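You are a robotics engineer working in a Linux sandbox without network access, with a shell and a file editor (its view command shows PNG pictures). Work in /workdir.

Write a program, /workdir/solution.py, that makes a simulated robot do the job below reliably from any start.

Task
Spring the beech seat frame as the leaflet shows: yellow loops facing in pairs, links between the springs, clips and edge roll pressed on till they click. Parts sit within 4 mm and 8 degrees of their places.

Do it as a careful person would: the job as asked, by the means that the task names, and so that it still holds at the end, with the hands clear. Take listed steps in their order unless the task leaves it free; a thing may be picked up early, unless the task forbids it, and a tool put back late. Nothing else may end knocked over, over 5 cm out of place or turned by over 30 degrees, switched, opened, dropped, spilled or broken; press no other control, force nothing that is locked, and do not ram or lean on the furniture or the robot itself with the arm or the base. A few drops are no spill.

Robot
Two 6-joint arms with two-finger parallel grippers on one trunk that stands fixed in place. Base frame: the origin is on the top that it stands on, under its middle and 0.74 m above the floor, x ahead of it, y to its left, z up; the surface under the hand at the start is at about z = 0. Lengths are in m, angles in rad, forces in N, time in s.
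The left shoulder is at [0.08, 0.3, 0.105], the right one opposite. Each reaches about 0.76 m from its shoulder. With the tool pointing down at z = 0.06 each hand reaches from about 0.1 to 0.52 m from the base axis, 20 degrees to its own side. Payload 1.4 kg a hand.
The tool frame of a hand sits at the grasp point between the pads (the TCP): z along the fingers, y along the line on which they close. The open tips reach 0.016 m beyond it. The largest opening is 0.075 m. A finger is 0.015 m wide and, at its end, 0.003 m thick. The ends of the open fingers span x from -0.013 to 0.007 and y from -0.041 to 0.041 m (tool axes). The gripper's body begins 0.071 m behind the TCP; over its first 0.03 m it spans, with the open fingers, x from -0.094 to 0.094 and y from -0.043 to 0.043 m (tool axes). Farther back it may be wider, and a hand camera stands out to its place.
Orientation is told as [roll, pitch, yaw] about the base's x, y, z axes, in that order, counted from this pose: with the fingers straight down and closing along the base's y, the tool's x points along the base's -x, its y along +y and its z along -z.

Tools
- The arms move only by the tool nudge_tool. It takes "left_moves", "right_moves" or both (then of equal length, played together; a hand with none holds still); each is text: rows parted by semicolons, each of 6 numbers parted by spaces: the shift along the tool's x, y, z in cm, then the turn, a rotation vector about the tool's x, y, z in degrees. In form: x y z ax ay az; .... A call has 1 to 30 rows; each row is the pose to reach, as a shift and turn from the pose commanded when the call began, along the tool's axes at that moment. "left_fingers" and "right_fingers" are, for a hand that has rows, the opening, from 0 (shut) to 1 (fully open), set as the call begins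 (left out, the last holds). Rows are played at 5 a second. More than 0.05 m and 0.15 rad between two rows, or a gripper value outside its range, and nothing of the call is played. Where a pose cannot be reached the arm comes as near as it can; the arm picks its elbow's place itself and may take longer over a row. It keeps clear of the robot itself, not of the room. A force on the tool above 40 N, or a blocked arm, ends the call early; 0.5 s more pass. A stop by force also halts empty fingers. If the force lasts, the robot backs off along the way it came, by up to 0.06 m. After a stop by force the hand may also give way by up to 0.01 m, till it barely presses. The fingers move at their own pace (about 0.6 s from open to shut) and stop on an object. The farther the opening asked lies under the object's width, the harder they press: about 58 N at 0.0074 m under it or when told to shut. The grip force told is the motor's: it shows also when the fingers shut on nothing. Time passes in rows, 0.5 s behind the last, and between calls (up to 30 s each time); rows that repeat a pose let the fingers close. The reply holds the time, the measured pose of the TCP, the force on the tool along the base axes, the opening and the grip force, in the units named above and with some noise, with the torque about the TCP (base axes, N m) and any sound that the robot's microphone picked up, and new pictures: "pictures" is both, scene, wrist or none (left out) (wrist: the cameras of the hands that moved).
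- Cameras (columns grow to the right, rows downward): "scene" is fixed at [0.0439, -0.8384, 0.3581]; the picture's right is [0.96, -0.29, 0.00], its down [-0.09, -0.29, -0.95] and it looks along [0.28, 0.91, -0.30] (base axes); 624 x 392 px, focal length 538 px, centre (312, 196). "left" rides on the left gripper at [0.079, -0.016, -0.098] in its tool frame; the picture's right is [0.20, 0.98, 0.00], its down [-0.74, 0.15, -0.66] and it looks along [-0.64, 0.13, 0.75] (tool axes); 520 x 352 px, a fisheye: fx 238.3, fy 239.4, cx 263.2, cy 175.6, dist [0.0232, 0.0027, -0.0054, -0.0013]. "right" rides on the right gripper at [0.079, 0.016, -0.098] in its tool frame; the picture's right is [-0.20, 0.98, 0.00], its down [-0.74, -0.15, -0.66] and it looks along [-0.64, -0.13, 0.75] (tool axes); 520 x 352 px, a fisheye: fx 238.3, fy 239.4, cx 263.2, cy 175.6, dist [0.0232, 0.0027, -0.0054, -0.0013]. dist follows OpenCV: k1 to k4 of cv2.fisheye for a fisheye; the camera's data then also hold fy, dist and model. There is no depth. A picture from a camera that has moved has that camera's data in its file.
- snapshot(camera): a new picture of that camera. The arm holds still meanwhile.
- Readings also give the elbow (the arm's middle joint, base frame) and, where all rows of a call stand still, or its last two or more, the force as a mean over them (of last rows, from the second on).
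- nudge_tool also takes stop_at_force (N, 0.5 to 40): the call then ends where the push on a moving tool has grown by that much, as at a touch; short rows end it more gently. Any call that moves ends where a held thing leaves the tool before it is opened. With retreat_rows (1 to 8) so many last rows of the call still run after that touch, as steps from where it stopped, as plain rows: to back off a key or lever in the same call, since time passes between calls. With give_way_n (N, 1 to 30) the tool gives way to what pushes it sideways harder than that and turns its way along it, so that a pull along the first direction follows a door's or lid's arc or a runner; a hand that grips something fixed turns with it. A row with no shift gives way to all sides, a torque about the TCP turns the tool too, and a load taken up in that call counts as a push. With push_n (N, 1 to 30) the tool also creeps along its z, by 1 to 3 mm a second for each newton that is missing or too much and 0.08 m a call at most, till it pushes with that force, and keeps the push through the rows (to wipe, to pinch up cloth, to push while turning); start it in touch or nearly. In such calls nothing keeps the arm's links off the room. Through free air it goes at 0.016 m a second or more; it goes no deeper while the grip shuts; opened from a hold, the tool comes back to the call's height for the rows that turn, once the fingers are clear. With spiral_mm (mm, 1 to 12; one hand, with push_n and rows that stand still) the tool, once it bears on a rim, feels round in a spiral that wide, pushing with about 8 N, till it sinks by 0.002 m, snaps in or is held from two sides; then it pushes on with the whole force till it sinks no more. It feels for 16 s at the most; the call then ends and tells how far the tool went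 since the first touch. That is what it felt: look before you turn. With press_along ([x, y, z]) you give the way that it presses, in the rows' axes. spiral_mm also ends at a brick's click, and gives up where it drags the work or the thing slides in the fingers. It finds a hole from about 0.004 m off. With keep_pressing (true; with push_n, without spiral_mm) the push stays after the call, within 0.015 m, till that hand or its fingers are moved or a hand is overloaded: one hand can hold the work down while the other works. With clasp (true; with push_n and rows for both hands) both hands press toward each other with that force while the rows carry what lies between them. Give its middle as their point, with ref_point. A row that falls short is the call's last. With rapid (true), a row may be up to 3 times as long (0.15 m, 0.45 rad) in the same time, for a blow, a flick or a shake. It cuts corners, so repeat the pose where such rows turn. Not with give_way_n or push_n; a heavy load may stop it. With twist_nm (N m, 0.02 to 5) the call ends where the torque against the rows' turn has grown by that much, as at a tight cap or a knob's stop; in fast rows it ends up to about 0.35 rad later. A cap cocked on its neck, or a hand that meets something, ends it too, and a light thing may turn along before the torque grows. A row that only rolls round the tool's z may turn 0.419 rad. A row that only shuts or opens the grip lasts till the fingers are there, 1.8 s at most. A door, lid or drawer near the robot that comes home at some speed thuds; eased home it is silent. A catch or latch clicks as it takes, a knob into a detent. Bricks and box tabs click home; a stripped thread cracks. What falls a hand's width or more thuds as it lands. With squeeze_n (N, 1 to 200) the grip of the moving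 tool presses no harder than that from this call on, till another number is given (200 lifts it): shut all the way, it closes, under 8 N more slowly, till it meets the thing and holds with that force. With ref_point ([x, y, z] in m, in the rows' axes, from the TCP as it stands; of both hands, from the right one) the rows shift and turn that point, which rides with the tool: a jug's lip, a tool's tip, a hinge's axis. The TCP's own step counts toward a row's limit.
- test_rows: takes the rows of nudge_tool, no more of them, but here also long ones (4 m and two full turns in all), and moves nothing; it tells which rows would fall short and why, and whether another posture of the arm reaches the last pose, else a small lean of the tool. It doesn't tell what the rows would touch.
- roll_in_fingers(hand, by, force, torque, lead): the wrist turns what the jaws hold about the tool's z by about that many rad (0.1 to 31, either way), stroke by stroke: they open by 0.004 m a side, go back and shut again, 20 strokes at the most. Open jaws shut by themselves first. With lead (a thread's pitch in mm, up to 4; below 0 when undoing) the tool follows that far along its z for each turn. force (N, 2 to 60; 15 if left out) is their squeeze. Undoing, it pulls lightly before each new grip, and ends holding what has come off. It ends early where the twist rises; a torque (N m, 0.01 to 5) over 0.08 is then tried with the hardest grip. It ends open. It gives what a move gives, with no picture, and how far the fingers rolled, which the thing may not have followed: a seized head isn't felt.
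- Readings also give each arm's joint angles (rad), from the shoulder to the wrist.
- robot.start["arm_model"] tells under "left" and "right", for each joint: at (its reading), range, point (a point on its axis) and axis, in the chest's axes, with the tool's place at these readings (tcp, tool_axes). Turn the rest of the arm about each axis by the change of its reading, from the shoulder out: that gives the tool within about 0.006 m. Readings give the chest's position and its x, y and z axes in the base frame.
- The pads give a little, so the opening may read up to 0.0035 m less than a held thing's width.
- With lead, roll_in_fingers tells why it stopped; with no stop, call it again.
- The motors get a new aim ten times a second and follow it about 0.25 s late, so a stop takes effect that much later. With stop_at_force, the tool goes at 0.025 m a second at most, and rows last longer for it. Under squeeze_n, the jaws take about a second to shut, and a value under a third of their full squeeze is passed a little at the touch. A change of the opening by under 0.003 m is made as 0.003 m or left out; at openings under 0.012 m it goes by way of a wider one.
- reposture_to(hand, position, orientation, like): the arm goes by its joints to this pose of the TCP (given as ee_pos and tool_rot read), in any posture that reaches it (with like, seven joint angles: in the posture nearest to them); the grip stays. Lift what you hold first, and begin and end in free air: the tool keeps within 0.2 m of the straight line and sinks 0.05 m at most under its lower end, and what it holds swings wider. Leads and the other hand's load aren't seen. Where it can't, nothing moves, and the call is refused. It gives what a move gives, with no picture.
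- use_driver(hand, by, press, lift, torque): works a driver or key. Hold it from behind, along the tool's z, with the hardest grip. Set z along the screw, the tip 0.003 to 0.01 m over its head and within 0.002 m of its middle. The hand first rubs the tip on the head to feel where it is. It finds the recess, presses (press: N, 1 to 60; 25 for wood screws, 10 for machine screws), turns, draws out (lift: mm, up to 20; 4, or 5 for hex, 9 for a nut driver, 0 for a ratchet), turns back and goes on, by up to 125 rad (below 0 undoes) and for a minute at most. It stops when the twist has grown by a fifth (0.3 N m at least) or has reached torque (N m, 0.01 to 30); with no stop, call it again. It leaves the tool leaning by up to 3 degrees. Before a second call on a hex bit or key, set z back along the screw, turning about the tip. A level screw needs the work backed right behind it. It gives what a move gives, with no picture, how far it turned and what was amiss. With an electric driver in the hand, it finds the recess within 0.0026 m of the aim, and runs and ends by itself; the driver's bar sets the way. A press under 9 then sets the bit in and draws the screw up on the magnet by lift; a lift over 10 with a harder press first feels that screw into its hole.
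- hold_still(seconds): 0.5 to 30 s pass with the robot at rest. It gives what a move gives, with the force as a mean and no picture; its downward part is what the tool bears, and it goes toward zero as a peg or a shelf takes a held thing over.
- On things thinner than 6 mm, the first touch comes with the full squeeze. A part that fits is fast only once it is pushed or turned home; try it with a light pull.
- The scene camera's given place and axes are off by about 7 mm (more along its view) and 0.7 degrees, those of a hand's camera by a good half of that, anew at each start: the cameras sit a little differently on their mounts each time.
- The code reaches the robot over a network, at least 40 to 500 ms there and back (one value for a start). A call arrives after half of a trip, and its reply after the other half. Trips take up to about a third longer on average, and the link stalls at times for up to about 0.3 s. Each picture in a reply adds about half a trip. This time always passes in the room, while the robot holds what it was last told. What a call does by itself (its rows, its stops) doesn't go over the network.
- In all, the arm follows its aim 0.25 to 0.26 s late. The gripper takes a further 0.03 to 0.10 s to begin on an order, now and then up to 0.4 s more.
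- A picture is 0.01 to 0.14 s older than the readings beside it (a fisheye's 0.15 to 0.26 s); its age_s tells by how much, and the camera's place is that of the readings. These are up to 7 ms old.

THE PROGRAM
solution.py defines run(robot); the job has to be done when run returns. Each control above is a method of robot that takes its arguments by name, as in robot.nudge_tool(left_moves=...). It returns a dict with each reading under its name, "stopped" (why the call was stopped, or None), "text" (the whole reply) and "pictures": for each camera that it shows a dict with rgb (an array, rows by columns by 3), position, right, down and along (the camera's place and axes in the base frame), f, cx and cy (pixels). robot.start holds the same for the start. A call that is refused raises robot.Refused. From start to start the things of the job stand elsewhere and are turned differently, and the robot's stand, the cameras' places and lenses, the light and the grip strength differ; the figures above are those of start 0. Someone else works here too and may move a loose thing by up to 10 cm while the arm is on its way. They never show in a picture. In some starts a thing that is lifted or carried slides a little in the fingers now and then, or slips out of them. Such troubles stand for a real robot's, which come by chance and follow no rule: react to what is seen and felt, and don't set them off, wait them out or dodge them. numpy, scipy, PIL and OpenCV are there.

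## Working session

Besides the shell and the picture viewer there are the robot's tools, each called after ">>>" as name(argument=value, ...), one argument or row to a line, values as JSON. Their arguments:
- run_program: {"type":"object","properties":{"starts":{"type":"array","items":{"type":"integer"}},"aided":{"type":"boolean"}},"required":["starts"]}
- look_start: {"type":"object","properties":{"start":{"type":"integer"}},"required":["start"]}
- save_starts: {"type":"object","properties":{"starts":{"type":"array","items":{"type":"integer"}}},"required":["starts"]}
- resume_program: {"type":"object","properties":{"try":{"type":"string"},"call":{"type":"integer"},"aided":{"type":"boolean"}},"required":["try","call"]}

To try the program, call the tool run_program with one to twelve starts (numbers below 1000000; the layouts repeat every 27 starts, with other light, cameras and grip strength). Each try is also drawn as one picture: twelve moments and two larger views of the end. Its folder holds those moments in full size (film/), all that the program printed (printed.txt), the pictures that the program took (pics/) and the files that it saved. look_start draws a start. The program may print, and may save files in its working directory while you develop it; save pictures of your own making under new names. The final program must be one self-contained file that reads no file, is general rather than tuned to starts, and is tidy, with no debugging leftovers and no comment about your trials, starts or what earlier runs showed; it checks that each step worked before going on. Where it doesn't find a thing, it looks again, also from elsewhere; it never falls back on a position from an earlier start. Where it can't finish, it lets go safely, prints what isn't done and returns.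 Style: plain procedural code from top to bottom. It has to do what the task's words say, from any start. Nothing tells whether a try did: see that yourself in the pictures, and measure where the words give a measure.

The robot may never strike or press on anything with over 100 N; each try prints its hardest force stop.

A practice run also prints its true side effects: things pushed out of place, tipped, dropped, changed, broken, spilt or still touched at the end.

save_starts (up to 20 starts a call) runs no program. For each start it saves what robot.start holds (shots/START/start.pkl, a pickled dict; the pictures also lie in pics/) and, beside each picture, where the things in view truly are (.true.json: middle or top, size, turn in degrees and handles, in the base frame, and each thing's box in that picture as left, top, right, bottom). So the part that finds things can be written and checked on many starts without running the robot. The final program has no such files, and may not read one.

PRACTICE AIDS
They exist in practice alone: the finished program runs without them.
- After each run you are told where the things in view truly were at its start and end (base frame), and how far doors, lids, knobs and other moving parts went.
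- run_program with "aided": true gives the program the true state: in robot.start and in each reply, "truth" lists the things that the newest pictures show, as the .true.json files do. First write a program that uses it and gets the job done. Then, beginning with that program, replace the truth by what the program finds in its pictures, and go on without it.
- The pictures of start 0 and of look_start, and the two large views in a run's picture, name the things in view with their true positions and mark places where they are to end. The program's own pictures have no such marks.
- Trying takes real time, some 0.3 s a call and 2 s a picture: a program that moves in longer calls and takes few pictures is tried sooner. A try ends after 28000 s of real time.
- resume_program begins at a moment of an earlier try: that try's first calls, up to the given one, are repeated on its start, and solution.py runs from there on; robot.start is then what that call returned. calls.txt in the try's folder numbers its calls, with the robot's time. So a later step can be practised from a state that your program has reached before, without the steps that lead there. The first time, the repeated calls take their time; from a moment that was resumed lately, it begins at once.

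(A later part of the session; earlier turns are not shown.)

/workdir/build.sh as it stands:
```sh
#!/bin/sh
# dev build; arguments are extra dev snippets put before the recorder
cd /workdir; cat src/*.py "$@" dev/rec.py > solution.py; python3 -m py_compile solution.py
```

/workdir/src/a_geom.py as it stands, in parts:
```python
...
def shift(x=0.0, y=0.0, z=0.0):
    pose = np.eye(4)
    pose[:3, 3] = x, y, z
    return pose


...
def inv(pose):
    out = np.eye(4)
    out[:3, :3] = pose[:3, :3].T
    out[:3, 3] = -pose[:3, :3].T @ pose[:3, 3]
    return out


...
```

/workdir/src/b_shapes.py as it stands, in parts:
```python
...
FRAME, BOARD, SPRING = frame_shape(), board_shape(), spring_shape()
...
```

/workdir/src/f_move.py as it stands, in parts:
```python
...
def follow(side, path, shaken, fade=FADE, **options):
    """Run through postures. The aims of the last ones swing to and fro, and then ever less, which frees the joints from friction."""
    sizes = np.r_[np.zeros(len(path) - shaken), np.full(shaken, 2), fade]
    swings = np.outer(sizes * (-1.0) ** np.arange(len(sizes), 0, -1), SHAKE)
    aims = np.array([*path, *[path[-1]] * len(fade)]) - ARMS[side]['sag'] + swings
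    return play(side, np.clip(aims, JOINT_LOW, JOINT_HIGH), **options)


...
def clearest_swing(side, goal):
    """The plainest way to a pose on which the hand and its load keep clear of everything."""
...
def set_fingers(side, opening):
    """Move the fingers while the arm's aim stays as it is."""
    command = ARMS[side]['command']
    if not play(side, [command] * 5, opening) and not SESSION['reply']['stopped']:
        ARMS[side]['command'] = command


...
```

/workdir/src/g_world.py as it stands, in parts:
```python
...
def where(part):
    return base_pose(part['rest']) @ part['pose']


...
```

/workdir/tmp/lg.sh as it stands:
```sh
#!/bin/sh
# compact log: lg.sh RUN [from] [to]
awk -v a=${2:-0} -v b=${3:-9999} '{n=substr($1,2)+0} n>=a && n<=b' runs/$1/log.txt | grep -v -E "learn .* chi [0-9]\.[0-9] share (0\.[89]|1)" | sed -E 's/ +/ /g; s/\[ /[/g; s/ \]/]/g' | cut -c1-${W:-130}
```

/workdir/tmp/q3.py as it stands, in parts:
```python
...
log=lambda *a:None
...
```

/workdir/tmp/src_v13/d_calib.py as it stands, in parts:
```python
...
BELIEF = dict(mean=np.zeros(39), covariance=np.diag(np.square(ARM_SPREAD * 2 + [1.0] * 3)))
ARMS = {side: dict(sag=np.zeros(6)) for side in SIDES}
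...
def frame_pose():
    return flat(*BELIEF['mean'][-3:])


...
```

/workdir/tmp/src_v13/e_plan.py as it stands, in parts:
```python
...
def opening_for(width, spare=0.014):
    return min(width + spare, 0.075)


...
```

```bash
cd /workdir; for s in 0 3 7 11; do echo "== $s"; W=170 sh tmp/lg.sh 052_start$s 30 | grep -E "TUMBLE|UPRIGHT|MEETING|SEEN|TAKEN|RESULT|FALLEN|BLOCKED|LOST|OFF|REFUSED|TEXT|Error|NOT|GRIP" ; done
```

```text
== 0
[43] GRIP clip right off [-0.2 0.5 -0. 0.8 1.2 -1.9] width 0.0308
[44] TUMBLE clip right 5.1 [0.5155 -0.2889 0.02] [0. 0.7065 0.7078]
[56] FALLEN clip 0.94 0.92 [0.5063 -0.2904 0.0079] [0. 1. 0.] -1.52 0.89 [0.5055 -0.2906 0.009] [-0.04 1. -0.05]
[56] UPRIGHT clip right cost 3.7 relay [0. 0.] 75 0 [0. 1. 0.]
[60] GRIP clip right off [-1. 0.6 0.7 0.8 0.9 0.3] width 0.0311
[66] UPRIGHT clip right cost 0.3 [0. 0.] 105 1 [0. 1. 0.]
[73] GRIP clip right off [-0.1 0.7 1. -4. 1.6 -4.2] width 0.0308
[74] MEETING 2 1.0 [0.22 0.04 0.23 0.62 -0.87 -2.81]
[80] SEEN 0.87 [-1.8 -2.4 -4.3 2.1 25.1 -0.]
[82] SEEN 0.83 [0.6 0.7 -2.3 2.7 15.7 13.9]
[83] OFF [-2.7 1.3 1.3 -2.8 -11. 2.9]
[84] TAKEN 0.015 0.0308
[100] RESULT [('frame', [0.228, 0.019, 0.035], np.float64(1.0))]
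[112] GRIP link right off [0.2 0.7 -0.3 -1.9 -1.4 -0.6] width 0.063
[113] TUMBLE link right 5.2 [0.5347 -0.2672 0.012] [0. -0.5723 0.82]
[125] FALLEN link 0.95 0.87 [0.5262 -0.2669 0.0089] [0. 1. 0.] -1.79 0.92 [0.5261 -0.267 0.0086] [0.01 1. -0.08]
[125] UPRIGHT link right cost 4.0 relay [0. 0.] 75 0 [0. 1. 0.]
[130] GRIP link right off [-0.1 0.2 1.2 -1. 1.6 -4.6] width 0.063
[136] UPRIGHT link left cost 0.4 [0. 0.] 105 0 [0. 1. 0.]
[144] GRIP link left off [0.2 0.3 -0.5 1.4 -0.4 1.7] width 0.063
[145] MEETING 6 0.99 [0.24 0.01 0.21 0.64 -0.84 -0.26]
[151] SEEN 0.92 [-2.2 4. -2. 3.5 -25.1 -3.2]
[153] SEEN 0.9 [0.1 0.8 2.3 -1.6 1.8 -0.8]
[154] OFF [-0.2 0.8 1.3 0.6 -2. -1.6]
[155] TAKEN 0.0168 0.063
[169] RESULT [('table', [0.449, -0.354, 0.0], np.float64(1.0))]
[175] GRIP clip right off [0.3 -0.8 1. -0.3 0. -0.1] width 0.0308
[176] TUMBLE clip right 4.4 [0.4441 -0.276 0.02] [0. -0.6723 0.7403]
[189] FALLEN clip 0.93 0.91 [0.4362 -0.2805 0.0079] [0. 1. 0.] -0.4 0.91 [0.436 -0.281 0.0076] [0.01 -1. 0.02]
[189] UPRIGHT clip right cost 1.2 [0. 0.] 105 0 [0. 1. 0.]
[193] GRIP clip right off [0.1 0.7 -0.1 0.1 2.4 -2.9] width 0.0308
[194] MEETING 2 1.0 [0.24 -0.03 0.22 1.09 -0.95 -2.64]
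[200] SEEN 0.82 [3.2 -1.2 -0.6 4.4 -3.6 -5.7]
[202] SEEN 0.88 [0.4 0.5 -0.9 0.1 2.4 12.3]
[203] OFF [-1. -1.1 -0.4 -0.1 -1.1 3.6]
[204] TAKEN 0.015 0.0308
[224] RESULT [('frame', [0.228, 0.019, 0.035], np.float64(1.0)), ('frame', [0.216, 0.08, 0.032], np.float64(1.0))]
== 3
[38] NOT THERE clip 0.0 0
[38] NOT THERE clip 0.0 0
[42] GRIP clip right off [-0.3 0.1 0.3 -0.2 -0.6 3.8] width 0.0311
[43] TUMBLE clip right 4.6 [0.3036 -0.3737 0.02] [0. -0.6626 0.7489]
[55] FALLEN clip 0.94 0.9 [0.2931 -0.3692 0.0079] [0. 1. 0.] -1.99 0.89 [0.2926 -0.3698 0.0083] [0.03 1. -0.02]
[55] UPRIGHT clip right cost 0.7 [0. 0.] 105 0 [0. 1. 0.]
[59] GRIP clip right off [0.2 0. 0.3 0.6 -1.1 4.5] width 0.0308
[60] MEETING 2 1.0 [0.23 -0.01 0.25 0.96 -0.93 -2.65]
[66] SEEN 0.93 [3.5 2.7 -2.4 3.6 2.4 1.9]
[68] SEEN 0.92 [-0.5 -0. -1.3 -0.1 4.3 4.3]
[69] OFF [1.1 -0.2 -0.3 -0. 4.7 -3.]
[70] TAKEN 0.0151 0.0308
[88] RESULT [('frame', [0.238, 0.118, 0.031], np.float64(1.0))]
[99] GRIP link right off [0.4 0.1 -0.3 -4.2 1. 1.2] width 0.0629
[100] TUMBLE link right 4.0 [0.3955 -0.2977 0.012] [0. 0.7035 0.7107]
[112] FALLEN link 0.93 0.91 [0.3866 -0.3 0.0089] [0. 1. 0.] -0.61 0.78 [0.3819 -0.3064 0.0189] [0.04 0.25 -0.97]
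[112] UPRIGHT link right cost 0.7 [0. 0.] 105 0 [0. 1. 0.]
[116] GRIP link right off [0.2 -0.2 -0.5 1.3 1.1 0.7] width 0.0629
[117] MEETING 2 0.98 [0.24 0.01 0.19 0.98 -0.94 -2.6]
[123] SEEN 0.93 [4.4 3.8 2. -1.9 16.1 5.7]
[125] SEEN 0.93 [-1. -0.5 -0.6 -0.3 17.9 0.2]
[126] OFF [0.4 0.7 -0.1 -5.5 -1.4 -2.5]
[127] TAKEN 0.017 0.0629
[141] RESULT [('table', [0.357, -0.001, 0.0], np.float64(1.0))]
[148] GRIP clip right off [0. -0. -0.6 -2.6 -1. -1.9] width 0.0311
[149] TUMBLE clip right 4.4 [0.4276 -0.4582 0.02] [0. 0.6882 0.7256]
[161] FALLEN clip 0.95 0.93 [0.4211 -0.4548 0.0079] [0. 1. 0.] -2.14 0.92 [0.4194 -0.4534 0.0101] [-0.01 1. -0.02]
[161] UPRIGHT clip right cost 3.5 relay [0. 0.] 85 0 [0. 1. 0.]
[165] GRIP clip right off [0.3 -0.5 0.1 -0. 1.3 2.6] width 0.0308
[171] UPRIGHT clip right cost 0.4 [0. 0.] 105 0 [0. 1. 0.]
[177] GRIP clip right off [1.2 -0.2 -0.3 1.6 3.2 0.1] width 0.0308
[178] MEETING 2 0.98 [0.23 -0.01 0.2 0.9 -0.9 -2.68]
[184] SEEN 0.93 [3.4 4.7 -1.4 -1.1 -3.8 3.3]
[186] SEEN 0.91 [0.5 0.3 -0.9 -1.5 4.5 2.1]
[187] OFF [0.5 -0.5 0.1 1.3 2.7 -1.2]
[188] TAKEN 0.0151 0.0308
[204] RESULT [('frame', [0.238, 0.118, 0.031], np.float64(1.0)), ('frame', [0.237, 0.056, 0.032], np.float64(1.0))]
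== 7
[42] GRIP clip right off [1. 0.1 0.9 -4.3 -0.4 4.1] width 0.0312
[43] TUMBLE clip right 5.0 [0.3761 -0.2336 0.02] [0. 0.6597 0.7515]
[55] FALLEN clip 0.93 0.89 [0.3679 -0.2354 0.0079] [0. 1. 0.] -1.24 0.89 [0.3672 -0.2356 0.0075] [0. 1. 0.08]
[55] UPRIGHT clip right cost 1.2 [0. 0.] 105 0 [0. 1. 0.]
[59] GRIP clip right off [-0.2 0.3 -0.3 -0.6 4. -1.] width 0.0308
[60] MEETING 2 0.99 [0.22 0. 0.2 0.87 -0.91 -2.65]
[66] SEEN 0.72 [2.3 1.3 -1.6 1.4 6.5 -5.6]
[68] SEEN 0.83 [0.6 0.8 -0.4 1.4 11.7 -7.5]
[69] OFF [0.9 0.4 -1.2 1.5 0.8 -5.2]
[70] TAKEN 0.0152 0.0308
[86] RESULT [('frame', [0.275, 0.351, 0.032], np.float64(1.0))]
[98] GRIP link right off [-0.7 -0. 0.7 0.2 2.6 3.3] width 0.0628
[99] TUMBLE link right 4.1 [0.4005 -0.0591 0.012] [0. -0.5884 0.8086]
[111] FALLEN link 0.94 0.93 [0.3947 -0.0681 0.0089] [0. 1. 0.] -0.58 0.93 [0.3943 -0.0677 0.0089] [-0. 1. -0.]
[111] UPRIGHT link left cost 0.7 [0. 0.] 105 0 [0. 1. 0.]
[117] GRIP link left off [-0.2 1.4 2.7 -4.7 1.3 -1.1] width 0.0628
[118] MEETING 7 0.99 [0.23 0.01 0.22 0.65 -0.61 -0.19]
[124] SEEN 0.9 [0.4 2.2 1.3 7. -6.4 -2.8]
[126] SEEN 0.91 [1. 0.4 -0.4 2.5 5. -3.3]
[127] OFF [2. 0.2 -0.7 0.9 0.5 3.8]
[128] TAKEN 0.0168 0.0628
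[142] RESULT [('table', [0.443, -0.298, 0.0], np.float64(1.0))]
[149] GRIP clip right off [0.5 -0.1 -0.1 -0.9 -1.6 1.1] width 0.0308
[150] TUMBLE clip right 5.0 [0.357 -0.2603 0.02] [0. -0.5864 0.81]
[163] FALLEN clip 0.88 0.91 [0.3551 -0.251 0.0079] [0. 1. 0.] -2.88 0.89 [0.3547 -0.2509 0.0074] [0.01 1. 0.02]
[163] UPRIGHT clip right cost 0.2 [0. 0.] 105 1 [0. 1. 0.]
[167] GRIP clip right off [-0.4 -0.5 0.4 -2.3 -0.4 -4.4] width 0.0312
[168] MEETING 2 1.0 [0.21 -0.03 0.18 0.74 -0.94 -2.79]
[174] SEEN 0.77 [1.1 2.1 -6.3 14. 5.4 0.3]
[176] SEEN 0.83 [-0.5 0. -1.3 2.7 -0.1 7.7]
[177] OFF [-3.1 -0.9 1.6 -0.1 -11.3 5.2]
[178] TAKEN 0.0148 0.0308
[194] RESULT [('frame', [0.275, 0.351, 0.032], np.float64(1.0)), ('frame', [0.271, 0.289, 0.034], np.float64(1.0))]
== 11
[43] GRIP clip right off [-0.2 0.1 -0.3 -2.7 0.9 2.2] width 0.031
[44] TUMBLE clip right 3.8 [0.4072 -0.4696 0.02] [0. -0.6659 0.746]
[56] FALLEN clip 0.9 0.88 [0.3999 -0.464 0.0079] [0. 1. 0.] -2.62 0.64 [0.3978 -0.4593 0.0015] [-0.01 0.23 0.97]
[56] UPRIGHT clip right cost 3.6 relay [0. 0.] 75 0 [0. 1. 0.]
[60] GRIP clip right off [-0.9 -0.4 -1. -1.3 -0.5 3.4] width 0.031
[66] UPRIGHT clip left cost 0.4 [0. 0.] 105 0 [0. 1. 0.]
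[73] GRIP clip left off [-0.5 -0.4 -0.2 2.3 -0.3 -0.2] width 0.031
[74] MEETING 7 1.0 [0.22 0.02 0.24 0.65 -0.72 -0.1]
[80] SEEN 0.93 [-3.3 3.7 -1.7 -9.1 -4.3 -6.1]
[82] SEEN 0.92 [0. 0.4 -0.8 2.6 -12.2 2.9]
[83] OFF [1.3 0.5 -0.2 -0.6 -1.9 3.3]
[84] TAKEN 0.0149 0.031
[100] RESULT [('frame', [0.199, -0.045, 0.042], np.float64(1.0))]
[110] GRIP link right off [0.2 -0.1 -0.3 0.3 1.6 -1.5] width 0.0632
[111] TUMBLE link right 4.7 [0.5253 -0.3962 0.012] [0. 0.6345 0.7729]
[123] FALLEN link 0.93 0.88 [0.5185 -0.396 0.0089] [0. 1. 0.] -1.63 0.9 [0.5199 -0.3961 0.0052] [-0.02 1. -0.01]
[123] UPRIGHT link right cost 3.8 relay [0. 0.] 75 0 [0. 1. 0.]
[127] GRIP link right off [-0.1 2.3 -1. -1.3 1.8 -5.5] width 0.0629
[133] UPRIGHT link right cost 0.5 [0. 0.] 105 0 [0. 1. 0.]
[139] GRIP link right off [0.6 -0.2 0.6 1.7 -2.2 3.5] width 0.0629
[140] MEETING 1 0.98 [0.23 -0.01 0.22 1.24 -0.88 -2.52]
[146] SEEN 0.93 [-1.7 -3. 1.9 -4.7 -7.3 -4.9]
[148] SEEN 0.92 [-0.8 0.3 -0.5 2.4 17.6 3.]
[149] OFF [0.7 -0.3 0.9 2.1 -0.4 -4.3]
[150] TAKEN 0.017 0.0629
[164] RESULT [('table', [0.178, 0.498, 0.0], np.float64(1.0))]
[169] GRIP clip right off [0.2 0.6 0.6 3.1 1. -1.2] width 0.031
[170] TUMBLE clip right 4.0 [0.3892 -0.3293 0.02] [0. 0.5977 0.8017]
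[182] FALLEN clip 0.92 0.92 [0.38 -0.3235 0.0079] [0. 1. 0.] -2.11 0.91 [0.3802 -0.3236 0.0071] [0. 1. 0.05]
[182] UPRIGHT clip right cost 1.0 [0. 0.] 105 0 [0. 1. 0.]
[186] GRIP clip right off [0.9 0.3 -0.6 -0.7 1.5 -0.8] width 0.0307
[187] MEETING 2 0.99 [0.22 -0.03 0.18 0.85 -0.92 -2.66]
[195] SEEN 0.94 [-1.1 -0.6 -2.3 -1.3 6.5 -2.6]
[197] SEEN 0.91 [0.6 0.9 -0.8 -1.8 6.4 5.8]
[198] OFF [1.8 -0.2 -0.9 0.2 1.4 -5.]
[199] TAKEN 0.0149 0.0307
[217] RESULT [('frame', [0.199, -0.046, 0.042], np.float64(1.0)), ('frame', [0.209, 0.014, 0.032], np.float64(1.0))]
```

```bash
cd /workdir && cp -r src tmp/src_v14 && cat > dev/droptest3.py <<'EOF'


_travel, _grip, _DROP = travel, grip, dict(armed=None, n={}, rng=None)
def grip(part, side, grasp, skew=shift()):
    ok = _grip(part, side, grasp, skew)
    if _DROP['rng'] is None:
        _DROP['rng'] = np.random.default_rng(int(abs(BELIEF['mean'][-3]) * 1e7))
    if ok and part['shape'] is not FRAME and not part['fallen'] and 'bound' not in part:
        name = part['shape']['name']
        n = _DROP['n'][name] = _DROP['n'].get(name, 0) + 1
        if n in DROPS.get(name, ()):
            _DROP['armed'] = (part, grasp)
    return ok
def travel(side, goal, exact=False, **options):
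    armed, _DROP['armed'] = _DROP['armed'], None
    if not armed or armed[0]['rest'] != side:
        return _travel(side, goal, exact, **options)
    part, grasp = armed
    path = [q for leg in clearest_swing(side, goal) for q in leg]
    k = _DROP['rng'].integers(1, len(path) + 1)
    follow(side, path[:k], 0, (0,))
    log('DROPTEST', part['shape']['name'], k, len(path), where(part)[:3, 3], (inv(frame_pose()) @ where(part))[:3, 3])
    set_fingers(side, opening_for(grasp['width']))
    set_fingers(side, 0)
    ARMS[side].update(command=ARMS[side]['q'], adrift=True)
    return False
DROPS = dict(clip=(2, 5), link=(2,))
EOF
./build.sh dev/droptest3.py
```

```text
(no output)
```

>>> run_program(
  starts=[1,4,9,13,17,22],
)

```text
start 1: the program ran to its end; ended at 970 s after 368 calls; force stops 0; side effects: none; picture: runs/053_start1/film.png
truly, at the start (base frame, m): beech seat frame middle [0.319, 0.194, 0.022], turned 0.0 degrees; zigzag spring middle [0.142, 0.558, 0.01], turned -28.0 degrees; zigzag spring middle [0.318, 0.569, 0.01], turned -30.0 degrees; zigzag spring middle [0.435, 0.607, 0.01], turned 0.0 degrees; zigzag spring middle [0.557, 0.591, 0.01], turned -5.0 degrees; spring link middle [0.427, -0.071, 0.01], turned 103.0 degrees; spring link middle [0.443, -0.211, 0.01], turned -123.0 degrees; spring link middle [0.566, -0.114, 0.01], turned 27.0 degrees; spring link middle [0.489, -0.097, 0.01], turned -86.0 degrees; spring clip middle [0.209, -0.061, 0.019], turned -79.0 degrees; spring clip middle [0.218, -0.106, 0.019], turned -79.0 degrees; spring clip middle [0.227, -0.151, 0.019], turned -79.0 degrees; spring clip middle [0.236, -0.196, 0.019], turned -79.0 degrees; spring clip middle [0.264, -0.05, 0.019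], turned -79.0 degrees; spring clip middle [0.273, -0.095, 0.019], turned -79.0 degrees; spring clip middle [0.282, -0.14, 0.019], turned -79.0 degrees
truly, at the end (base frame, m): beech seat frame middle [0.319, 0.194, 0.022], turned 0.0 degrees; zigzag spring middle [0.226, 0.204, 0.038], turned 0.0 degrees; zigzag spring middle [0.35, 0.203, 0.038], turned 0.0 degrees; zigzag spring middle [0.412, 0.204, 0.038], turned 180.0 degrees; zigzag spring middle [0.287, 0.204, 0.038], turned 180.0 degrees; spring link middle [0.427, -0.071, 0.01], turned 103.0 degrees; spring link middle [0.443, -0.211, 0.01], turned -123.0 degrees; spring link middle [0.566, -0.114, 0.01], turned 27.0 degrees; spring link middle [0.489, -0.097, 0.01], turned -86.0 degrees; spring clip middle [0.288, 0.314, 0.031], turned 0.0 degrees; spring clip middle [0.226, 0.315, 0.031], turned 0.0 degrees; spring clip middle [0.349, 0.094, 0.031], turned 0.0 degrees; spring clip middle [0.287, 0.094, 0.031], turned 0.0 degrees; spring clip middle [0.412, 0.314, 0.031], turned 0.0 degrees; spring clip middle [0.361, 0.277, 0.008], turned -79.0 degrees; spring clip middle [0.35, 0.314, 0.031], turned 0.0 degrees
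Not done: the clip at x = 0.093, y = -0.110 on the frame.
Not done: the link at x = -0.062, y = 0.000 on the frame.
Not done: the link at x = 0.062, y = 0.000 on the frame.
Not done: the link at x = 0.000, y = -0.025 on the frame.
Not done: the link at x = 0.000, y = 0.025 on the frame.
Not done: the edge roll at x = 0.000, y = -0.146 on the frame.

start 4: the program ran to its end; ended at 2294 s after 821 calls; force stops 0; side effects: none; picture: runs/053_start4/film.png
truly, at the start (base frame, m): beech seat frame middle [0.393, 0.124, 0.022], turned -3.0 degrees; zigzag spring middle [0.252, 0.439, 0.01], turned -7.0 degrees; zigzag spring middle [0.339, 0.417, 0.01], turned -4.0 degrees; zigzag spring middle [0.421, 0.419, 0.01], turned -2.0 degrees; zigzag spring middle [0.588, 0.502, 0.01], turned 13.0 degrees; spring link middle [0.416, -0.241, 0.01], turned -54.0 degrees; spring link middle [0.399, -0.354, 0.01], turned -122.0 degrees; spring link middle [0.618, -0.207, 0.01], turned 148.0 degrees; spring link middle [0.547, -0.286, 0.01], turned -77.0 degrees; spring clip middle [0.195, -0.245, 0.019], turned -71.0 degrees; spring clip middle [0.21, -0.288, 0.019], turned -71.0 degrees; spring clip middle [0.225, -0.332, 0.019], turned -71.0 degrees; spring clip middle [0.24, -0.375, 0.019], turned -71.0 degrees; spring clip middle [0.248, -0.226, 0.019], turned -71.0 degrees; spring clip middle [0.263, -0.27, 0.019], turned -71.0 degrees; spring clip middle [0.278, -0.313, 0.019], turned -71.0 degrees
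truly, at the end (base frame, m): beech seat frame middle [0.384, 0.114, 0.022], turned 0.0 degrees; zigzag spring middle [0.354, 0.124, 0.038], turned 178.0 degrees; zigzag spring middle [0.293, 0.126, 0.038], turned 0.0 degrees; zigzag spring middle [0.414, 0.123, 0.038], turned 0.0 degrees; zigzag spring middle [0.477, 0.125, 0.038], turned 180.0 degrees; spring link middle [0.323, 0.124, 0.048], turned 180.0 degrees; spring link middle [0.445, 0.124, 0.048], turned 1.0 degrees; spring link middle [0.383, 0.1, 0.048], turned 180.0 degrees; spring link middle [0.385, 0.147, 0.048], turned 0.0 degrees; spring clip middle [0.477, 0.014, 0.031], turned -1.0 degrees; spring clip middle [0.416, 0.234, 0.031], turned 0.0 degrees; spring clip middle [0.478, 0.234, 0.031], turned 0.0 degrees; spring clip middle [0.354, 0.235, 0.031], turned 0.0 degrees; spring clip middle [0.292, 0.235, 0.031], turned 0.0 degrees; spring clip middle [0.415, 0.014, 0.031], turned -1.0 degrees; spring clip middle [0.353, 0.014, 0.031], turned -1.0 degrees

start 9: the program ran to its end; ended at 762 s after 297 calls; force stops 0; side effects: none; picture: runs/053_start9/film.png
truly, at the start (base frame, m): beech seat frame middle [0.39, -0.184, 0.022], turned 95.0 degrees; zigzag spring middle [0.141, 0.053, 0.01], turned 24.0 degrees; zigzag spring middle [0.269, 0.174, 0.01], turned 0.0 degrees; zigzag spring middle [0.337, 0.129, 0.01], turned 0.0 degrees; zigzag spring middle [0.449, 0.168, 0.01], turned 16.0 degrees; spring link middle [0.402, -0.487, 0.01], turned -118.0 degrees; spring link middle [0.4, -0.632, 0.01], turned -80.0 degrees; spring link middle [0.479, -0.486, 0.01], turned -85.0 degrees; spring link middle [0.553, -0.509, 0.01], turned -60.0 degrees;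 spring clip middle [0.258, -0.515, 0.019], turned -117.0 degrees; spring clip middle [0.237, -0.556, 0.019], turned -117.0 degrees; spring clip middle [0.216, -0.597, 0.019], turned -117.0 degrees; spring clip middle [0.329, -0.499, 0.019], turned -117.0 degrees; spring clip middle [0.308, -0.54, 0.019], turned -117.0 degrees; spring clip middle [0.287, -0.581, 0.019], turned -117.0 degrees; spring clip middle [0.266, -0.622, 0.019], turned -117.0 degrees
truly, at the end (base frame, m): beech seat frame middle [0.39, -0.184, 0.022], turned 95.0 degrees; zigzag spring middle [0.383, -0.216, 0.038], turned -85.0 degrees; zigzag spring middle [0.387, -0.279, 0.038], turned 95.0 degrees; zigzag spring middle [0.377, -0.154, 0.038], turned 95.0 degrees; zigzag spring middle [0.373, -0.093, 0.038], turned -86.0 degrees; spring link middle [0.402, -0.487, 0.01], turned -118.0 degrees; spring link middle [0.4, -0.632, 0.01], turned -80.0 degrees; spring link middle [0.479, -0.486, 0.01], turned -85.0 degrees; spring link middle [0.553, -0.509, 0.01], turned -60.0 degrees; spring clip middle [0.262, -0.102, 0.031], turned -85.0 degrees; spring clip middle [0.278, -0.287, 0.031], turned -85.0 degrees; spring clip middle [0.273, -0.225, 0.031], turned -85.0 degrees; spring clip middle [0.267, -0.163, 0.031], turned -85.0 degrees; spring clip middle [0.482, -0.083, 0.031], turned -85.0 degrees; spring clip middle [0.388, -0.29, 0.016], turned 21.0 degrees; spring clip middle [0.487, -0.145, 0.031], turned -85.0 degrees
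Not done: the clip at x = -0.093, y = -0.110 on the frame.
Not done: the link at x = -0.062, y = 0.000 on the frame.
Not done: the link at x = 0.062, y = 0.000 on the frame.
Not done: the link at x = 0.000, y = -0.025 on the frame.
Not done: the link at x = 0.000, y = 0.025 on the frame.
Not done: the edge roll at x = 0.000, y = -0.146 on the frame.

start 13: the program ran to its end; ended at 1740 s after 581 calls; force stops 0; side effects: none; picture: runs/053_start13/film.png
truly, at the start (base frame, m): beech seat frame middle [0.39, 0.144, 0.022], turned -87.0 degrees; zigzag spring middle [0.243, 0.443, 0.01], turned -11.0 degrees; zigzag spring middle [0.347, 0.491, 0.01], turned 5.0 degrees; zigzag spring middle [0.425, 0.509, 0.01], turned 1.0 degrees; zigzag spring middle [0.51, 0.475, 0.01], turned -5.0 degrees; spring link middle [0.413, -0.193, 0.01], turned -86.0 degrees; spring link middle [0.551, -0.275, 0.01], turned -107.0 degrees; spring link middle [0.591, -0.144, 0.01], turned -117.0 degrees; spring link middle [0.459, -0.329, 0.01], turned 88.0 degrees; spring clip middle [0.3, -0.201, 0.019], turned -97.0 degrees; spring clip middle [0.294, -0.246, 0.019], turned -97.0 degrees; spring clip middle [0.289, -0.292, 0.019], turned -97.0 degrees; spring clip middle [0.283, -0.338, 0.019], turned -97.0 degrees; spring clip middle [0.356, -0.207, 0.019], turned -97.0 degrees; spring clip middle [0.35, -0.253, 0.019], turned -97.0 degrees; spring clip middle [0.345, -0.299, 0.019], turned -97.0 degrees
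truly, at the end (base frame, m): beech seat frame middle [0.39, 0.144, 0.022], turned -87.0 degrees; zigzag spring middle [0.394, 0.237, 0.038], turned -86.0 degrees; zigzag spring middle [0.401, 0.114, 0.038], turned -86.0 degrees; zigzag spring middle [0.397, 0.173, 0.038], turned 94.0 degrees; zigzag spring middle [0.406, 0.052, 0.038], turned 93.0 degrees; spring link middle [0.403, 0.084, 0.048], turned -87.0 degrees; spring link middle [0.423, 0.146, 0.048], turned 94.0 degrees; spring link middle [0.396, 0.205, 0.048], turned 92.0 degrees; spring link middle [0.375, 0.141, 0.048], turned -87.0 degrees; spring clip middle [0.512, 0.12, 0.031], turned -87.0 degrees; spring clip middle [0.508, 0.182, 0.031], turned -87.0 degrees; spring clip middle [0.516, 0.059, 0.031], turned -87.0 degrees; spring clip middle [0.504, 0.244, 0.031], turned -87.0 degrees; spring clip middle [0.296, 0.045, 0.031], turned -87.0 degrees; spring clip middle [0.284, 0.231, 0.031], turned -86.0 degrees; spring clip middle [0.292, 0.107, 0.031], turned -87.0 degrees

start 17: the program ran to its end; ended at 1366 s after 523 calls; force stops 0; side effects: none; picture: runs/053_start17/film.png
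truly, at the start (base frame, m): beech seat frame middle [0.335, 0.223, 0.022], turned -170.0 degrees; zigzag spring middle [0.246, 0.531, 0.01], turned -15.0 degrees; zigzag spring middle [0.355, 0.576, 0.01], turned 1.0 degrees; zigzag spring middle [0.419, 0.565, 0.01], turned 0.0 degrees; zigzag spring middle [0.493, 0.561, 0.01], turned -1.0 degrees; spring link middle [0.392, -0.07, 0.01], turned 107.0 degrees; spring link middle [0.409, -0.203, 0.01], turned -99.0 degrees; spring link middle [0.549, -0.106, 0.01], turned -65.0 degrees; spring link middle [0.481, -0.198, 0.01], turned -90.0 degrees; spring clip middle [0.127, -0.068, 0.019], turned -65.0 degrees; spring clip middle [0.147, -0.11, 0.019], turned -65.0 degrees; spring clip middle [0.167, -0.151, 0.019], turned -65.0 degrees; spring clip middle [0.186, -0.193, 0.019], turned -65.0 degrees; spring clip middle [0.178, -0.044, 0.019], turned -65.0 degrees; spring clip middle [0.198, -0.086, 0.019], turned -65.0 degrees; spring clip middle [0.217, -0.127, 0.019], turned -65.0 degrees
truly, at the end (base frame, m): beech seat frame middle [0.335, 0.223, 0.022], turned -170.0 degrees; zigzag spring middle [0.306, 0.208, 0.038], turned -170.0 degrees; zigzag spring middle [0.429, 0.229, 0.038], turned -170.0 degrees; zigzag spring middle [0.367, 0.218, 0.038], turned 10.0 degrees; zigzag spring middle [0.245, 0.196, 0.038], turned 10.0 degrees; spring link middle [0.392, -0.07, 0.01], turned 107.0 degrees; spring link middle [0.409, -0.203, 0.01], turned -99.0 degrees; spring link middle [0.549, -0.106, 0.01], turned -65.0 degrees; spring link middle [0.481, -0.198, 0.01], turned -90.0 degrees; spring clip middle [0.447, 0.12, 0.031], turned 10.0 degrees; spring clip middle [0.383, 0.113, 0.044], turned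 -170.0 degrees; spring clip middle [0.264, 0.088, 0.031], turned 10.0 degrees; spring clip middle [0.325, 0.099, 0.031], turned 10.0 degrees; edge roll middle [0.388, 0.015, 0.013], turned 0.0 degrees; wing nut middle [0.24, -0.572, 0.01], turned -90.0 degrees; glide block middle [0.3, -0.68, 0.009], turned -90.0 degrees
Not done: the clip at x = -0.031, y = 0.110 on the frame.
Not done: the link at x = -0.062, y = 0.000 on the frame.
Not done: the link at x = 0.062, y = 0.000 on the frame.
Not done: the link at x = 0.000, y = -0.025 on the frame.
Not done: the link at x = 0.000, y = 0.025 on the frame.
Not done: the edge roll at x = 0.000, y = -0.146 on the frame.

start 22: the program ran to its end; ended at 984 s after 314 calls; force stops 0; side effects: none; picture: runs/053_start22/film.png
truly, at the start (base frame, m): beech seat frame middle [0.359, 0.123, 0.022], turned -96.0 degrees; zigzag spring middle [0.178, 0.459, 0.01], turned 12.0 degrees; zigzag spring middle [0.331, 0.478, 0.01], turned -14.0 degrees; zigzag spring middle [0.428, 0.507, 0.01], turned -3.0 degrees; zigzag spring middle [0.505, 0.491, 0.01], turned 4.0 degrees; spring link middle [0.407, -0.148, 0.01], turned -25.0 degrees; spring link middle [0.392, -0.285, 0.01], turned -91.0 degrees; spring link middle [0.556, -0.185, 0.01], turned -60.0 degrees; spring link middle [0.483, -0.295, 0.01], turned -110.0 degrees; spring clip middle [0.213, -0.16, 0.019], turned -79.0 degrees; spring clip middle [0.222, -0.205, 0.019], turned -79.0 degrees; spring clip middle [0.231, -0.25, 0.019], turned -79.0 degrees; spring clip middle [0.24, -0.295, 0.019], turned -79.0 degrees; spring clip middle [0.267, -0.149, 0.019], turned -79.0 degrees; spring clip middle [0.276, -0.194, 0.019], turned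 -79.0 degrees; spring clip middle [0.286, -0.239, 0.019], turned -79.0 degrees
truly, at the end (base frame, m): beech seat frame middle [0.359, 0.123, 0.022], turned -96.0 degrees; zigzag spring middle [0.379, 0.214, 0.038], turned -96.0 degrees; zigzag spring middle [0.359, 0.028, 0.038], turned 84.0 degrees; zigzag spring middle [0.366, 0.09, 0.038], turned -96.0 degrees; zigzag spring middle [0.373, 0.153, 0.038], turned 84.0 degrees; spring link middle [0.407, -0.148, 0.01], turned -25.0 degrees; spring link middle [0.392, -0.285, 0.01], turned -91.0 degrees; spring link middle [0.556, -0.185, 0.01], turned -60.0 degrees; spring link middle [0.483, -0.295, 0.01], turned -110.0 degrees; spring clip middle [0.269, 0.225, 0.031], turned -96.0 degrees; spring clip middle [0.36, 0.114, 0.008], turned 110.0 degrees; spring clip middle [0.263, 0.164, 0.031], turned -96.0 degrees; spring clip middle [0.257, 0.102, 0.031], turned 84.0 degrees; spring clip middle [0.488, 0.203, 0.031], turned -96.0 degrees; spring clip middle [0.482, 0.142, 0.031], turned -96.0 degrees; spring clip middle [0.25, 0.04, 0.031], turned -95.0 degrees
Not done: the clip at x = 0.031, y = 0.110 on the frame.
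Not done: the link at x = -0.062, y = 0.000 on the frame.
Not done: the link at x = 0.062, y = 0.000 on the frame.
Not done: the link at x = 0.000, y = -0.025 on the frame.
Not done: the link at x = 0.000, y = 0.025 on the frame.
Not done: the edge roll at x = 0.000, y = -0.146 on the frame.
```

```bash
cd /workdir; for s in 1 4 9 13 17 22; do echo "== $s"; W=170 sh tmp/lg.sh 053_start$s 30 | grep -E "DROPTEST|UPRIGHT|SEEN|TAKEN|FALLEN|BLOCKED|LOST|REFUSED|Error|NOT|STUCK|FAILED|SEARCH|DRAW" | head -40 ; done
```

```text
== 1
[57] NOT HOME
[181] DROPTEST clip 7 22 [0.2924 -0.1495 0.103] [-0.0293 -0.3586 0.103]
[183] PLACING FAILED
[183] LOST clip [0.2933 -0.1483 0.1039] 0.0
[185] SEARCH clip [0.2933 -0.1483] True
[193] FALLEN clip 0.75 0.83 [0.344 -0.1167 0.012] [0. 0. -1.] 0.53 0.84 [0.3446 -0.1167 0.011] [-0.02 -0.02 -1.]
[193] UPRIGHT clip right cost 0.4 [0. 0.] 165 0 [0. 0. -1.]
[203] SEEN 0.65 [-5. 6.8 -0.2 7.2 -1.5 -10.9]
[205] SEEN 0.7 [-0. 0.1 0.7 5.7 -2.5 -7.6]
[207] TAKEN 0.0151 0.0307
[287] DROPTEST clip 18 20 [0.3917 0.3189 0.1059] [0.0773 0.1071 0.1059]
[289] PLACING FAILED
[289] LOST clip [0.3916 0.319 0.1064] 0.0
[291] SEARCH clip [0.3916 0.319] True
[299] FALLEN clip 0.71 0.72 [0.3568 0.2855 0.0079] [0. 1. 0.] -2.96 0.75 [0.3566 0.2853 0.0081] [-0. 1. 0.02]
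[299] UPRIGHT clip left cost 104.5 [0. 0.] 105 0 [0. 1. 0.]
[314] UPRIGHT clip left cost 104.4 [0. 0.] 105 0 [0. 1. 0.]
[330] UPRIGHT clip left cost 104.7 [0. 0.] 105 0 [0. 1. 0.]
[348] UPRIGHT clip left cost 104.5 [0. 0.] 105 1 [0. 1. 0.]
[348] STUCK
[348] SEARCH clip [0.3568 0.2855] True
[359] FALLEN clip 0.8 0.52 [0.3549 0.2864 0.012] [0. 0. -1.] 0.1 0.73 [0.3567 0.2843 0.0086] [-0.03 -1. -0.07]
[359] UPRIGHT clip left cost 104.3 [0. 0.] 255 1 [0. -1. -0.07]
[359] DRAW FRAME 100.0679871183082 left 100.0 [0.0124 0.038]
[359] STUCK
[359] SEARCH clip [0.3567 0.2843] True
[367] FALLEN clip 0.81 0.45 [0.3603 0.2838 0.0079] [0. 1. 0.] 1.73 0.69 [0.3561 0.2848 0.0088] [0.01 1. -0.02]
[367] UPRIGHT clip left cost 104.4 [0. 0.] 105 1 [-0. 1. -0.02]
[367] DRAW FRAME 100.0679871183082 left 100.0 [0.0124 0.038]
[367] STUCK
== 4
[182] DROPTEST clip 4 17 [0.2561 -0.2105 0.1054] [-0.1141 -0.3504 0.1054]
[184] PLACING FAILED
[184] LOST clip [0.257 -0.2099 0.1054] 0.0
[186] SEARCH clip [0.257 -0.2099] True
[195] FALLEN clip 0.77 0.86 [0.3207 -0.1584 0.0079] [0. 1. 0.] 0.39 0.87 [0.3204 -0.1581 0.0086] [-0.01 1. -0.05]
[195] UPRIGHT clip right cost 3.5 relay [0.3 0.] 85 1 [0. 1. 0.]
[205] UPRIGHT clip right cost 0.4 [0.3 0.] 105 1 [0. 1. 0.]
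[218] SEEN 0.85 [2.2 3.3 -8.1 -16.9 15.8 -11.2]
[220] SEEN 0.82 [0.8 -0. -0.9 1.6 10.7 11.4]
[222] TAKEN 0.0148 0.0312
[293] LOST clip [0.3696 0.2433 0.0857] 0.0148
[296] SEARCH clip [0.3696 0.2433] True
[306] FALLEN clip 0.45 0.32 [0.3829 0.2254 0.014] [0. 0. 1.] 0.81 0.47 [0.3848 0.2199 0.0263] [0.84 0.54 0.1]
[312] FALLEN clip 0.49 0.44 [0.5249 0.1733 0.012] [0. 0. -1.] 2.1 0.51 [0.5366 0.1755 0.0024] [0.75 -0.22 0.62]
[318] FALLEN clip 0.46 0.36 [0.5045 0.1907 0.014] [0. 0. 1.] -0.03 0.4 [0.5116 0.1912 0.0097] [0.4 0.5 0.77]
[326] FALLEN clip 0.69 0.34 [0.4271 0.0454 0.014] [0. 0. 1.] -0.02 0.38 [0.4276 0.0396 0.018] [-0.54 -0.79 0.29]
[401] NOT HOME
[406] BLOCKED [-0.6 0.4 11. -17.5 -5.9 -5.3]
[407] GRIP FAILED
[411] BLOCKED [-0.2 -0.7 10.8 14. 3.1 2.3]
[412] GRIP FAILED
[435] DROPTEST clip 17 21 [0.3883 -0.0568 0.1084] [0.01 -0.1841 0.1084]
[437] PLACING FAILED
[437] LOST clip [0.3886 -0.0577 0.1088] 0.0
[439] SEARCH clip [0.3886 -0.0577] True
[447] FALLEN clip 0.94 0.87 [0.3881 -0.0574 0.014] [0. 0. 1.] 1.49 0.87 [0.3876 -0.0574 0.0147] [0.01 -0.01 1.]
[456] FALLEN clip 0.58 0.62 [0.3919 0.225 0.032] [0. 0. 1.] 1.3 0.71 [0.3888 0.2266 0.0349] [0.1 0.4 0.91]
[524] STUCK
[524] SEARCH clip [0.3919 0.225] True
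[533] FALLEN clip 0.57 0.65 [0.3837 0.2291 0.0399] [0. 1. 0.] 1.22 0.75 [0.3871 0.2275 0.037] [0.07 0.82 0.57]
[533] UPRIGHT clip left cost 104.8 [0. 1.8] 75 1 [0. 0.82 0.58]
[533] DRAW FRAME 100.63846379976302 left 1.5707637362748663 [-0.0124 -0.038]
[545] STUCK
[545] SEARCH clip [0.3871 0.2275] True
[551] FALLEN clip 0.67 0.6 [0.3755 0.2069 0.046] [0. 0. 1.] 1.35 0.71 [0.3717 0.2167 0.0379] [0.01 0.92 0.38]
[551] UPRIGHT clip left cost 5.0 relay [0. 1.6] 85 1 [0. 0.92 0.38]
[561] SEARCH clip [0.2958 0.5202] True
[569] FALLEN clip 0.91 0.87 [0.3007 0.5217 0.0079] [0. 1. 0.] 1.94 0.87 [0.3003 0.5214 0.008] [0. 1. -0.02]
[569] UPRIGHT clip left cost 0.4 [0. 1.6] 105 1 [0. 1. 0.]
[579] SEEN 0.89 [0.3 1. -2.2 -14.5 9.5 0.5]
== 9
[140] DROPTEST clip 11 17 [0.3933 -0.301 0.1033] [-0.1171 -0.0046 0.1033]
[142] PLACING FAILED
[142] LOST clip [0.3935 -0.3012 0.1035] 0.0
[144] SEARCH clip [0.3935 -0.3012] True
[154] FALLEN clip 0.52 0.44 [0.384 -0.291 0.014] [0. 0. 1.] 2.34 0.75 [0.3865 -0.291 0.0158] [1. -0. 0.01]
[154] UPRIGHT clip right cost 204.9 [0. 0.5] 345 1 [0. -0.3 0.95]
[168] UPRIGHT clip right cost 204.7 [0. 0.5] 345 1 [0. -0.3 0.95]
[184] UPRIGHT clip right cost 204.6 [0. 0.5] 345 1 [0. -0.3 0.95]
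[192] DROPTEST clip 3 12 [0.2803 -0.4785 0.0992] [-0.2833 0.125 0.0992]
[194] PLACING FAILED
[194] LOST clip [0.2809 -0.478 0.1002] 0.0
[196] SEARCH clip [0.2809 -0.478] True
[204] FALLEN clip 0.89 0.9 [0.2812 -0.4771 0.034] [0. 0. 1.] 2.66 0.79 [0.2818 -0.476 0.0452] [-0.06 0.26 -0.96]
[204] UPRIGHT clip right cost 204.8 [0. 0.5] 345 1 [0. -0.3 0.95]
[218] UPRIGHT clip right cost 206.2 [0. 1.8] 355 1 [0. -0.3 0.95]
[234] UPRIGHT clip right cost 205.9 [0. 1.8] 345 1 [0. -0.3 0.95]
[250] UPRIGHT clip right cost 205.9 [0. 1.8] 345 1 [0. -0.3 0.95]
[266] UPRIGHT clip right cost 207.4 relay [0. 101.] 345 1 [0. -0.3 0.95]
[266] STUCK
[266] SEARCH clip [0.3865 -0.291] True
[274] FALLEN clip 0.45 0.46 [0.3871 -0.291 0.014] [0. 0. 1.] 1.15 0.77 [0.3869 -0.291 0.0159] [1. -0. -0.]
[274] UPRIGHT clip right cost 107.4 relay [0. 101.] 245 0 [0. -0.94 -0.33]
[274] DRAW FRAME 100.19038588736669 left 100.16923189988151 [0.0124 0.038]
[274] STUCK
[274] SEARCH clip [0.3869 -0.291] True
[282] FALLEN clip 0.61 0.31 [0.3282 -0.3001 0.014] [0. 0. 1.] -0.0 0.39 [0.3482 -0.2994 0.0205] [-0.38 0.48 0.79]
[290] FALLEN clip 0.59 0.3 [0.4737 -0.2609 0.012] [0. 0. -1.] 1.66 0.42 [0.4636 -0.2648 0.0121] [0.52 0.85 -0.09]
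[296] FALLEN clip 0.63 0.32 [0.3811 -0.3085 0.0079] [0. 1. 0.] 0.48 0.66 [0.3868 -0.2912 0.0159] [-1. -0.03 0.01]
[296] UPRIGHT clip left cost 109.3 [0. 101.] 245 0 [-0. -0.89 0.46]
[296] DRAW FRAME 100.19038588736669 left 100.16923189988151 [0.0124 0.038]
[296] STUCK
== 13
[167] DROPTEST clip 8 14 [0.3057 -0.0779 0.1048] [0.2193 -0.1234 0.1048]
[169] PLACING FAILED
[169] LOST clip [0.3059 -0.0777 0.1049] 0.0
[171] SEARCH clip [0.3059 -0.0777] True
[179] FALLEN clip 0.85 0.9 [0.277 -0.0366 0.012] [0. 0. -1.] 0.33 0.9 [0.2764 -0.0361 0.0125] [-0.01 0.05 -1.]
[179] UPRIGHT clip left cost 1.0 [0. 0.] 175 1 [0. 0. -1.]
[191] SEEN 0.93 [-4.9 3.1 0.9 2.4 -1.2 3.6]
[193] SEEN 0.94 [-0.9 -0.5 0.1 -1.4 -3.3 2.2]
[195] TAKEN 0.0148 0.0309
[308] DROPTEST clip 2 20 [0.3696 -0.2465 0.0993] [0.3927 -0.0717 0.0993]
[310] PLACING FAILED
[310] LOST clip [0.3694 -0.2462 0.1013] 0.0
[312] SEARCH clip [0.3694 -0.2462] True
[320] FALLEN clip 0.88 0.85 [0.3665 -0.2475 0.02] [0. 0. 1.] -0.1 0.8 [0.3671 -0.2467 0.0193] [-0.04 0.18 0.98]
[403] NOT BARE
[409] SEARCH link [0.5689 -0.2638] False
[419] PLACING FAILED
[451] DROPTEST link 10 16 [0.2838 -0.0509 0.0956] [0.1907 -0.1428 0.0956]
[453] PLACING FAILED
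[453] LOST link [0.2836 -0.0509 0.0956] 0.0
[455] SEARCH link [0.2836 -0.0509] True
[463] FALLEN link 0.76 0.49 [0.2992 -0.0459 0.] [0. 0. 1.] 1.12 0.76 [0.2785 -0.0548 0.0279] [0.5 0.78 -0.38]
[463] UPRIGHT link right cost 104.3 [0. 0.] 115 1 [0. 0.9 -0.44]
[463] STUCK
[465] SEARCH link [0.2785 -0.0548] True
[471] FALLEN link 0.84 0.68 [0.2999 -0.0586 0.] [0. 0. 1.] 0.89 0.81 [0.2804 -0.0589 0.035] [0.5 0.48 -0.72]
[471] UPRIGHT link left cost 104.2 [0. 0.] 155 1 [-0. 0.56 -0.83]
[471] STUCK
[473] SEARCH link [0.2804 -0.0589] True
[479] FALLEN link 0.83 0.67 [0.2992 -0.0574 0.] [0. 0. 1.] 0.92 0.82 [0.2933 -0.0485 0.0138] [0.5 -0.24 0.83]
[479] UPRIGHT link right cost 204.1 [0. 0.] 345 1 [-0. -0.28 0.96]
== 17
[148] DROPTEST clip 6 16 [0.2574 -0.0993 0.0984] [0.1384 0.2909 0.0984]
[150] PLACING FAILED
[150] LOST clip [0.2585 -0.0994 0.0987] 0.0
[152] SEARCH clip [0.2585 -0.0994] True
[162] FALLEN clip 0.94 0.92 [0.3172 -0.0684 0.012] [0. 0. -1.] 2.69 0.91 [0.3167 -0.0683 0.0127] [0.01 0.02 -1.]
[162] UPRIGHT clip right cost 0.2 [0.3 0.] 175 1 [0. 0. -1.]
[172] SEEN 0.85 [5.7 1. -0.1 8.4 13.3 5.8]
[174] SEEN 0.94 [0.2 -0.3 -0. -4.1 5.5 -3.7]
[176] TAKEN 0.015 0.0308
[254] DROPTEST clip 11 25 [0.2627 0.0826 0.103] [0.1036 0.1161 0.103]
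[256] PLACING FAILED
[256] LOST clip [0.2627 0.083 0.1031] 0.0
[258] SEARCH clip [0.2627 0.083] True
[266] FALLEN clip 0.47 0.85 [0.3087 0.0749 0.044] [0. 0. -1.] 0.31 0.88 [0.3092 0.0747 0.0439] [0.03 0.03 -1.]
[266] UPRIGHT clip left cost 104.3 [0. 0.] 185 1 [0. 0. -1.]
[281] UPRIGHT clip left cost 104.2 [0. 0.] 185 1 [0. 0. -1.]
[301] UPRIGHT clip right cost 104.3 [0. 0.] 165 0 [0. 0. -1.]
[317] UPRIGHT clip right cost 104.3 [0. 0.] 165 0 [0. 0. -1.]
[317] STUCK
[317] SEARCH clip [0.3087 0.0749] True
[325] FALLEN clip 0.85 0.81 [0.3086 0.075 0.044] [0. 0. -1.] 0.32 0.82 [0.3094 0.075 0.0432] [-0.03 0.05 -1.]
[325] UPRIGHT clip right cost 104.2 [0. 0.] 165 0 [0. 0. -1.]
[325] DRAW FRAME 100.08461594994075 left 100.16923189988151 [0.0324 0.0235]
[325] STUCK
[325] SEARCH clip [0.3086 0.075] True
[331] FALLEN clip 0.79 0.78 [0.3098 0.0754 0.032] [0. 0. 1.] 0.34 0.66 [0.3097 0.0769 0.0423] [0.27 -0.36 -0.89]
[349] NOT HOME
[369] NOT HOME
[389] NOT HOME
[409] NOT HOME
[430] NOT HOME
[452] NOT HOME
[472] NOT HOME
[479] BLOCKED [4. -1.1 4.6 5.1 5.9 -7.8]
[480] GRIP FAILED
[500] NOT HOME
[520] NOT HOME
[520] STUCK
[520] STUCK
== 22
[136] DROPTEST clip 16 20 [0.3807 0.1259 0.1087] [-0.0066 0.0165 0.1087]
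[138] PLACING FAILED
[138] LOST clip [0.3807 0.1259 0.1088] 0.0
[140] SEARCH clip [0.3807 0.1259] True
[148] FALLEN clip 0.7 0.31 [0.4379 0.019 0.014] [0. 0. 1.] 1.36 0.45 [0.4316 0.0162 0.0263] [-0.38 -0.74 -0.56]
[154] FALLEN clip 0.85 0.54 [0.3558 0.1075 0.012] [0. 0. -1.] 0.33 0.8 [0.3541 0.112 0.0074] [-0. 1. -0.05]
[154] UPRIGHT clip left cost 104.6 [0. 0.] 105 1 [0. 1. -0.05]
[170] UPRIGHT clip left cost 104.2 [0. 0.] 105 1 [0. 1. -0.05]
[188] UPRIGHT clip left cost 104.5 [0. 0.] 105 1 [0. 1. -0.05]
[196] DROPTEST clip 6 14 [0.3119 -0.1611 0.1021] [0.2876 -0.0227 0.1021]
[198] PLACING FAILED
[198] LOST clip [0.3149 -0.1597 0.1037] 0.0
[200] SEARCH clip [0.3149 -0.1597] True
[208] FALLEN clip 0.84 0.85 [0.3136 -0.1596 0.014] [0. 0. 1.] 0.01 0.86 [0.3139 -0.1596 0.0134] [0. 0.02 1.]
[208] UPRIGHT clip left cost 104.4 [0. 0.] 105 1 [0. 1. -0.05]
[222] UPRIGHT clip left cost 104.3 [0. 0.] 105 1 [0. 1. -0.05]
[240] UPRIGHT clip left cost 104.1 [0. 0.] 105 1 [0. 1. -0.05]
[258] UPRIGHT clip left cost 104.3 [0. 0.] 105 1 [0. 1. -0.05]
[275] UPRIGHT clip left cost 104.2 [0. 0.7] 105 1 [0. 1. -0.05]
[275] STUCK
[275] SEARCH clip [0.3541 0.112] True
[285] FALLEN clip 0.54 0.58 [0.3547 0.1132 0.0079] [0. 1. 0.] 0.26 0.84 [0.3551 0.1142 0.0076] [-0.03 1. -0.02]
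[285] UPRIGHT clip left cost 104.2 [0. 0.7] 105 1 [-0. 1. -0.02]
[285] DRAW FRAME 100.19038588736669 right 100.29018430993004 [-0.038 0.0124]
[285] STUCK
[285] SEARCH clip [0.3551 0.1142] True
[293] FALLEN clip 0.49 0.28 [0.3439 0.1389 0.012] [0. 0. -1.] 0.49 0.51 [0.3551 0.1088 0.0137] [0.16 -0.21 -0.96]
[299] FALLEN clip 0.45 0.47 [0.6406 0.1494 0.0079] [0. 1. 0.] 2.6 0.38 [0.6584 0.1524 0.0009] [0.37 0.92 0.1]
[305] FALLEN clip 0.77 0.34 [0.2796 0.0744 0.0079] [0. 1. 0.] -2.37 0.42 [0.2652 0.0967 0.015] [0.02 0.64 -0.77]
[313] FALLEN clip 0.86 0.36 [0.3503 0.1187 0.012] [0. 0. -1.] -0.03 0.8 [0.3546 0.1137 0.0079] [-0.04 1. -0.05]
[313] UPRIGHT clip left cost 104.4 [0. 0.7] 105 1 [-0. 1. -0.05]
[313] DRAW FRAME 100.19038588736669 right 100.29018430993004 [-0.038 0.0124]
[313] STUCK
```

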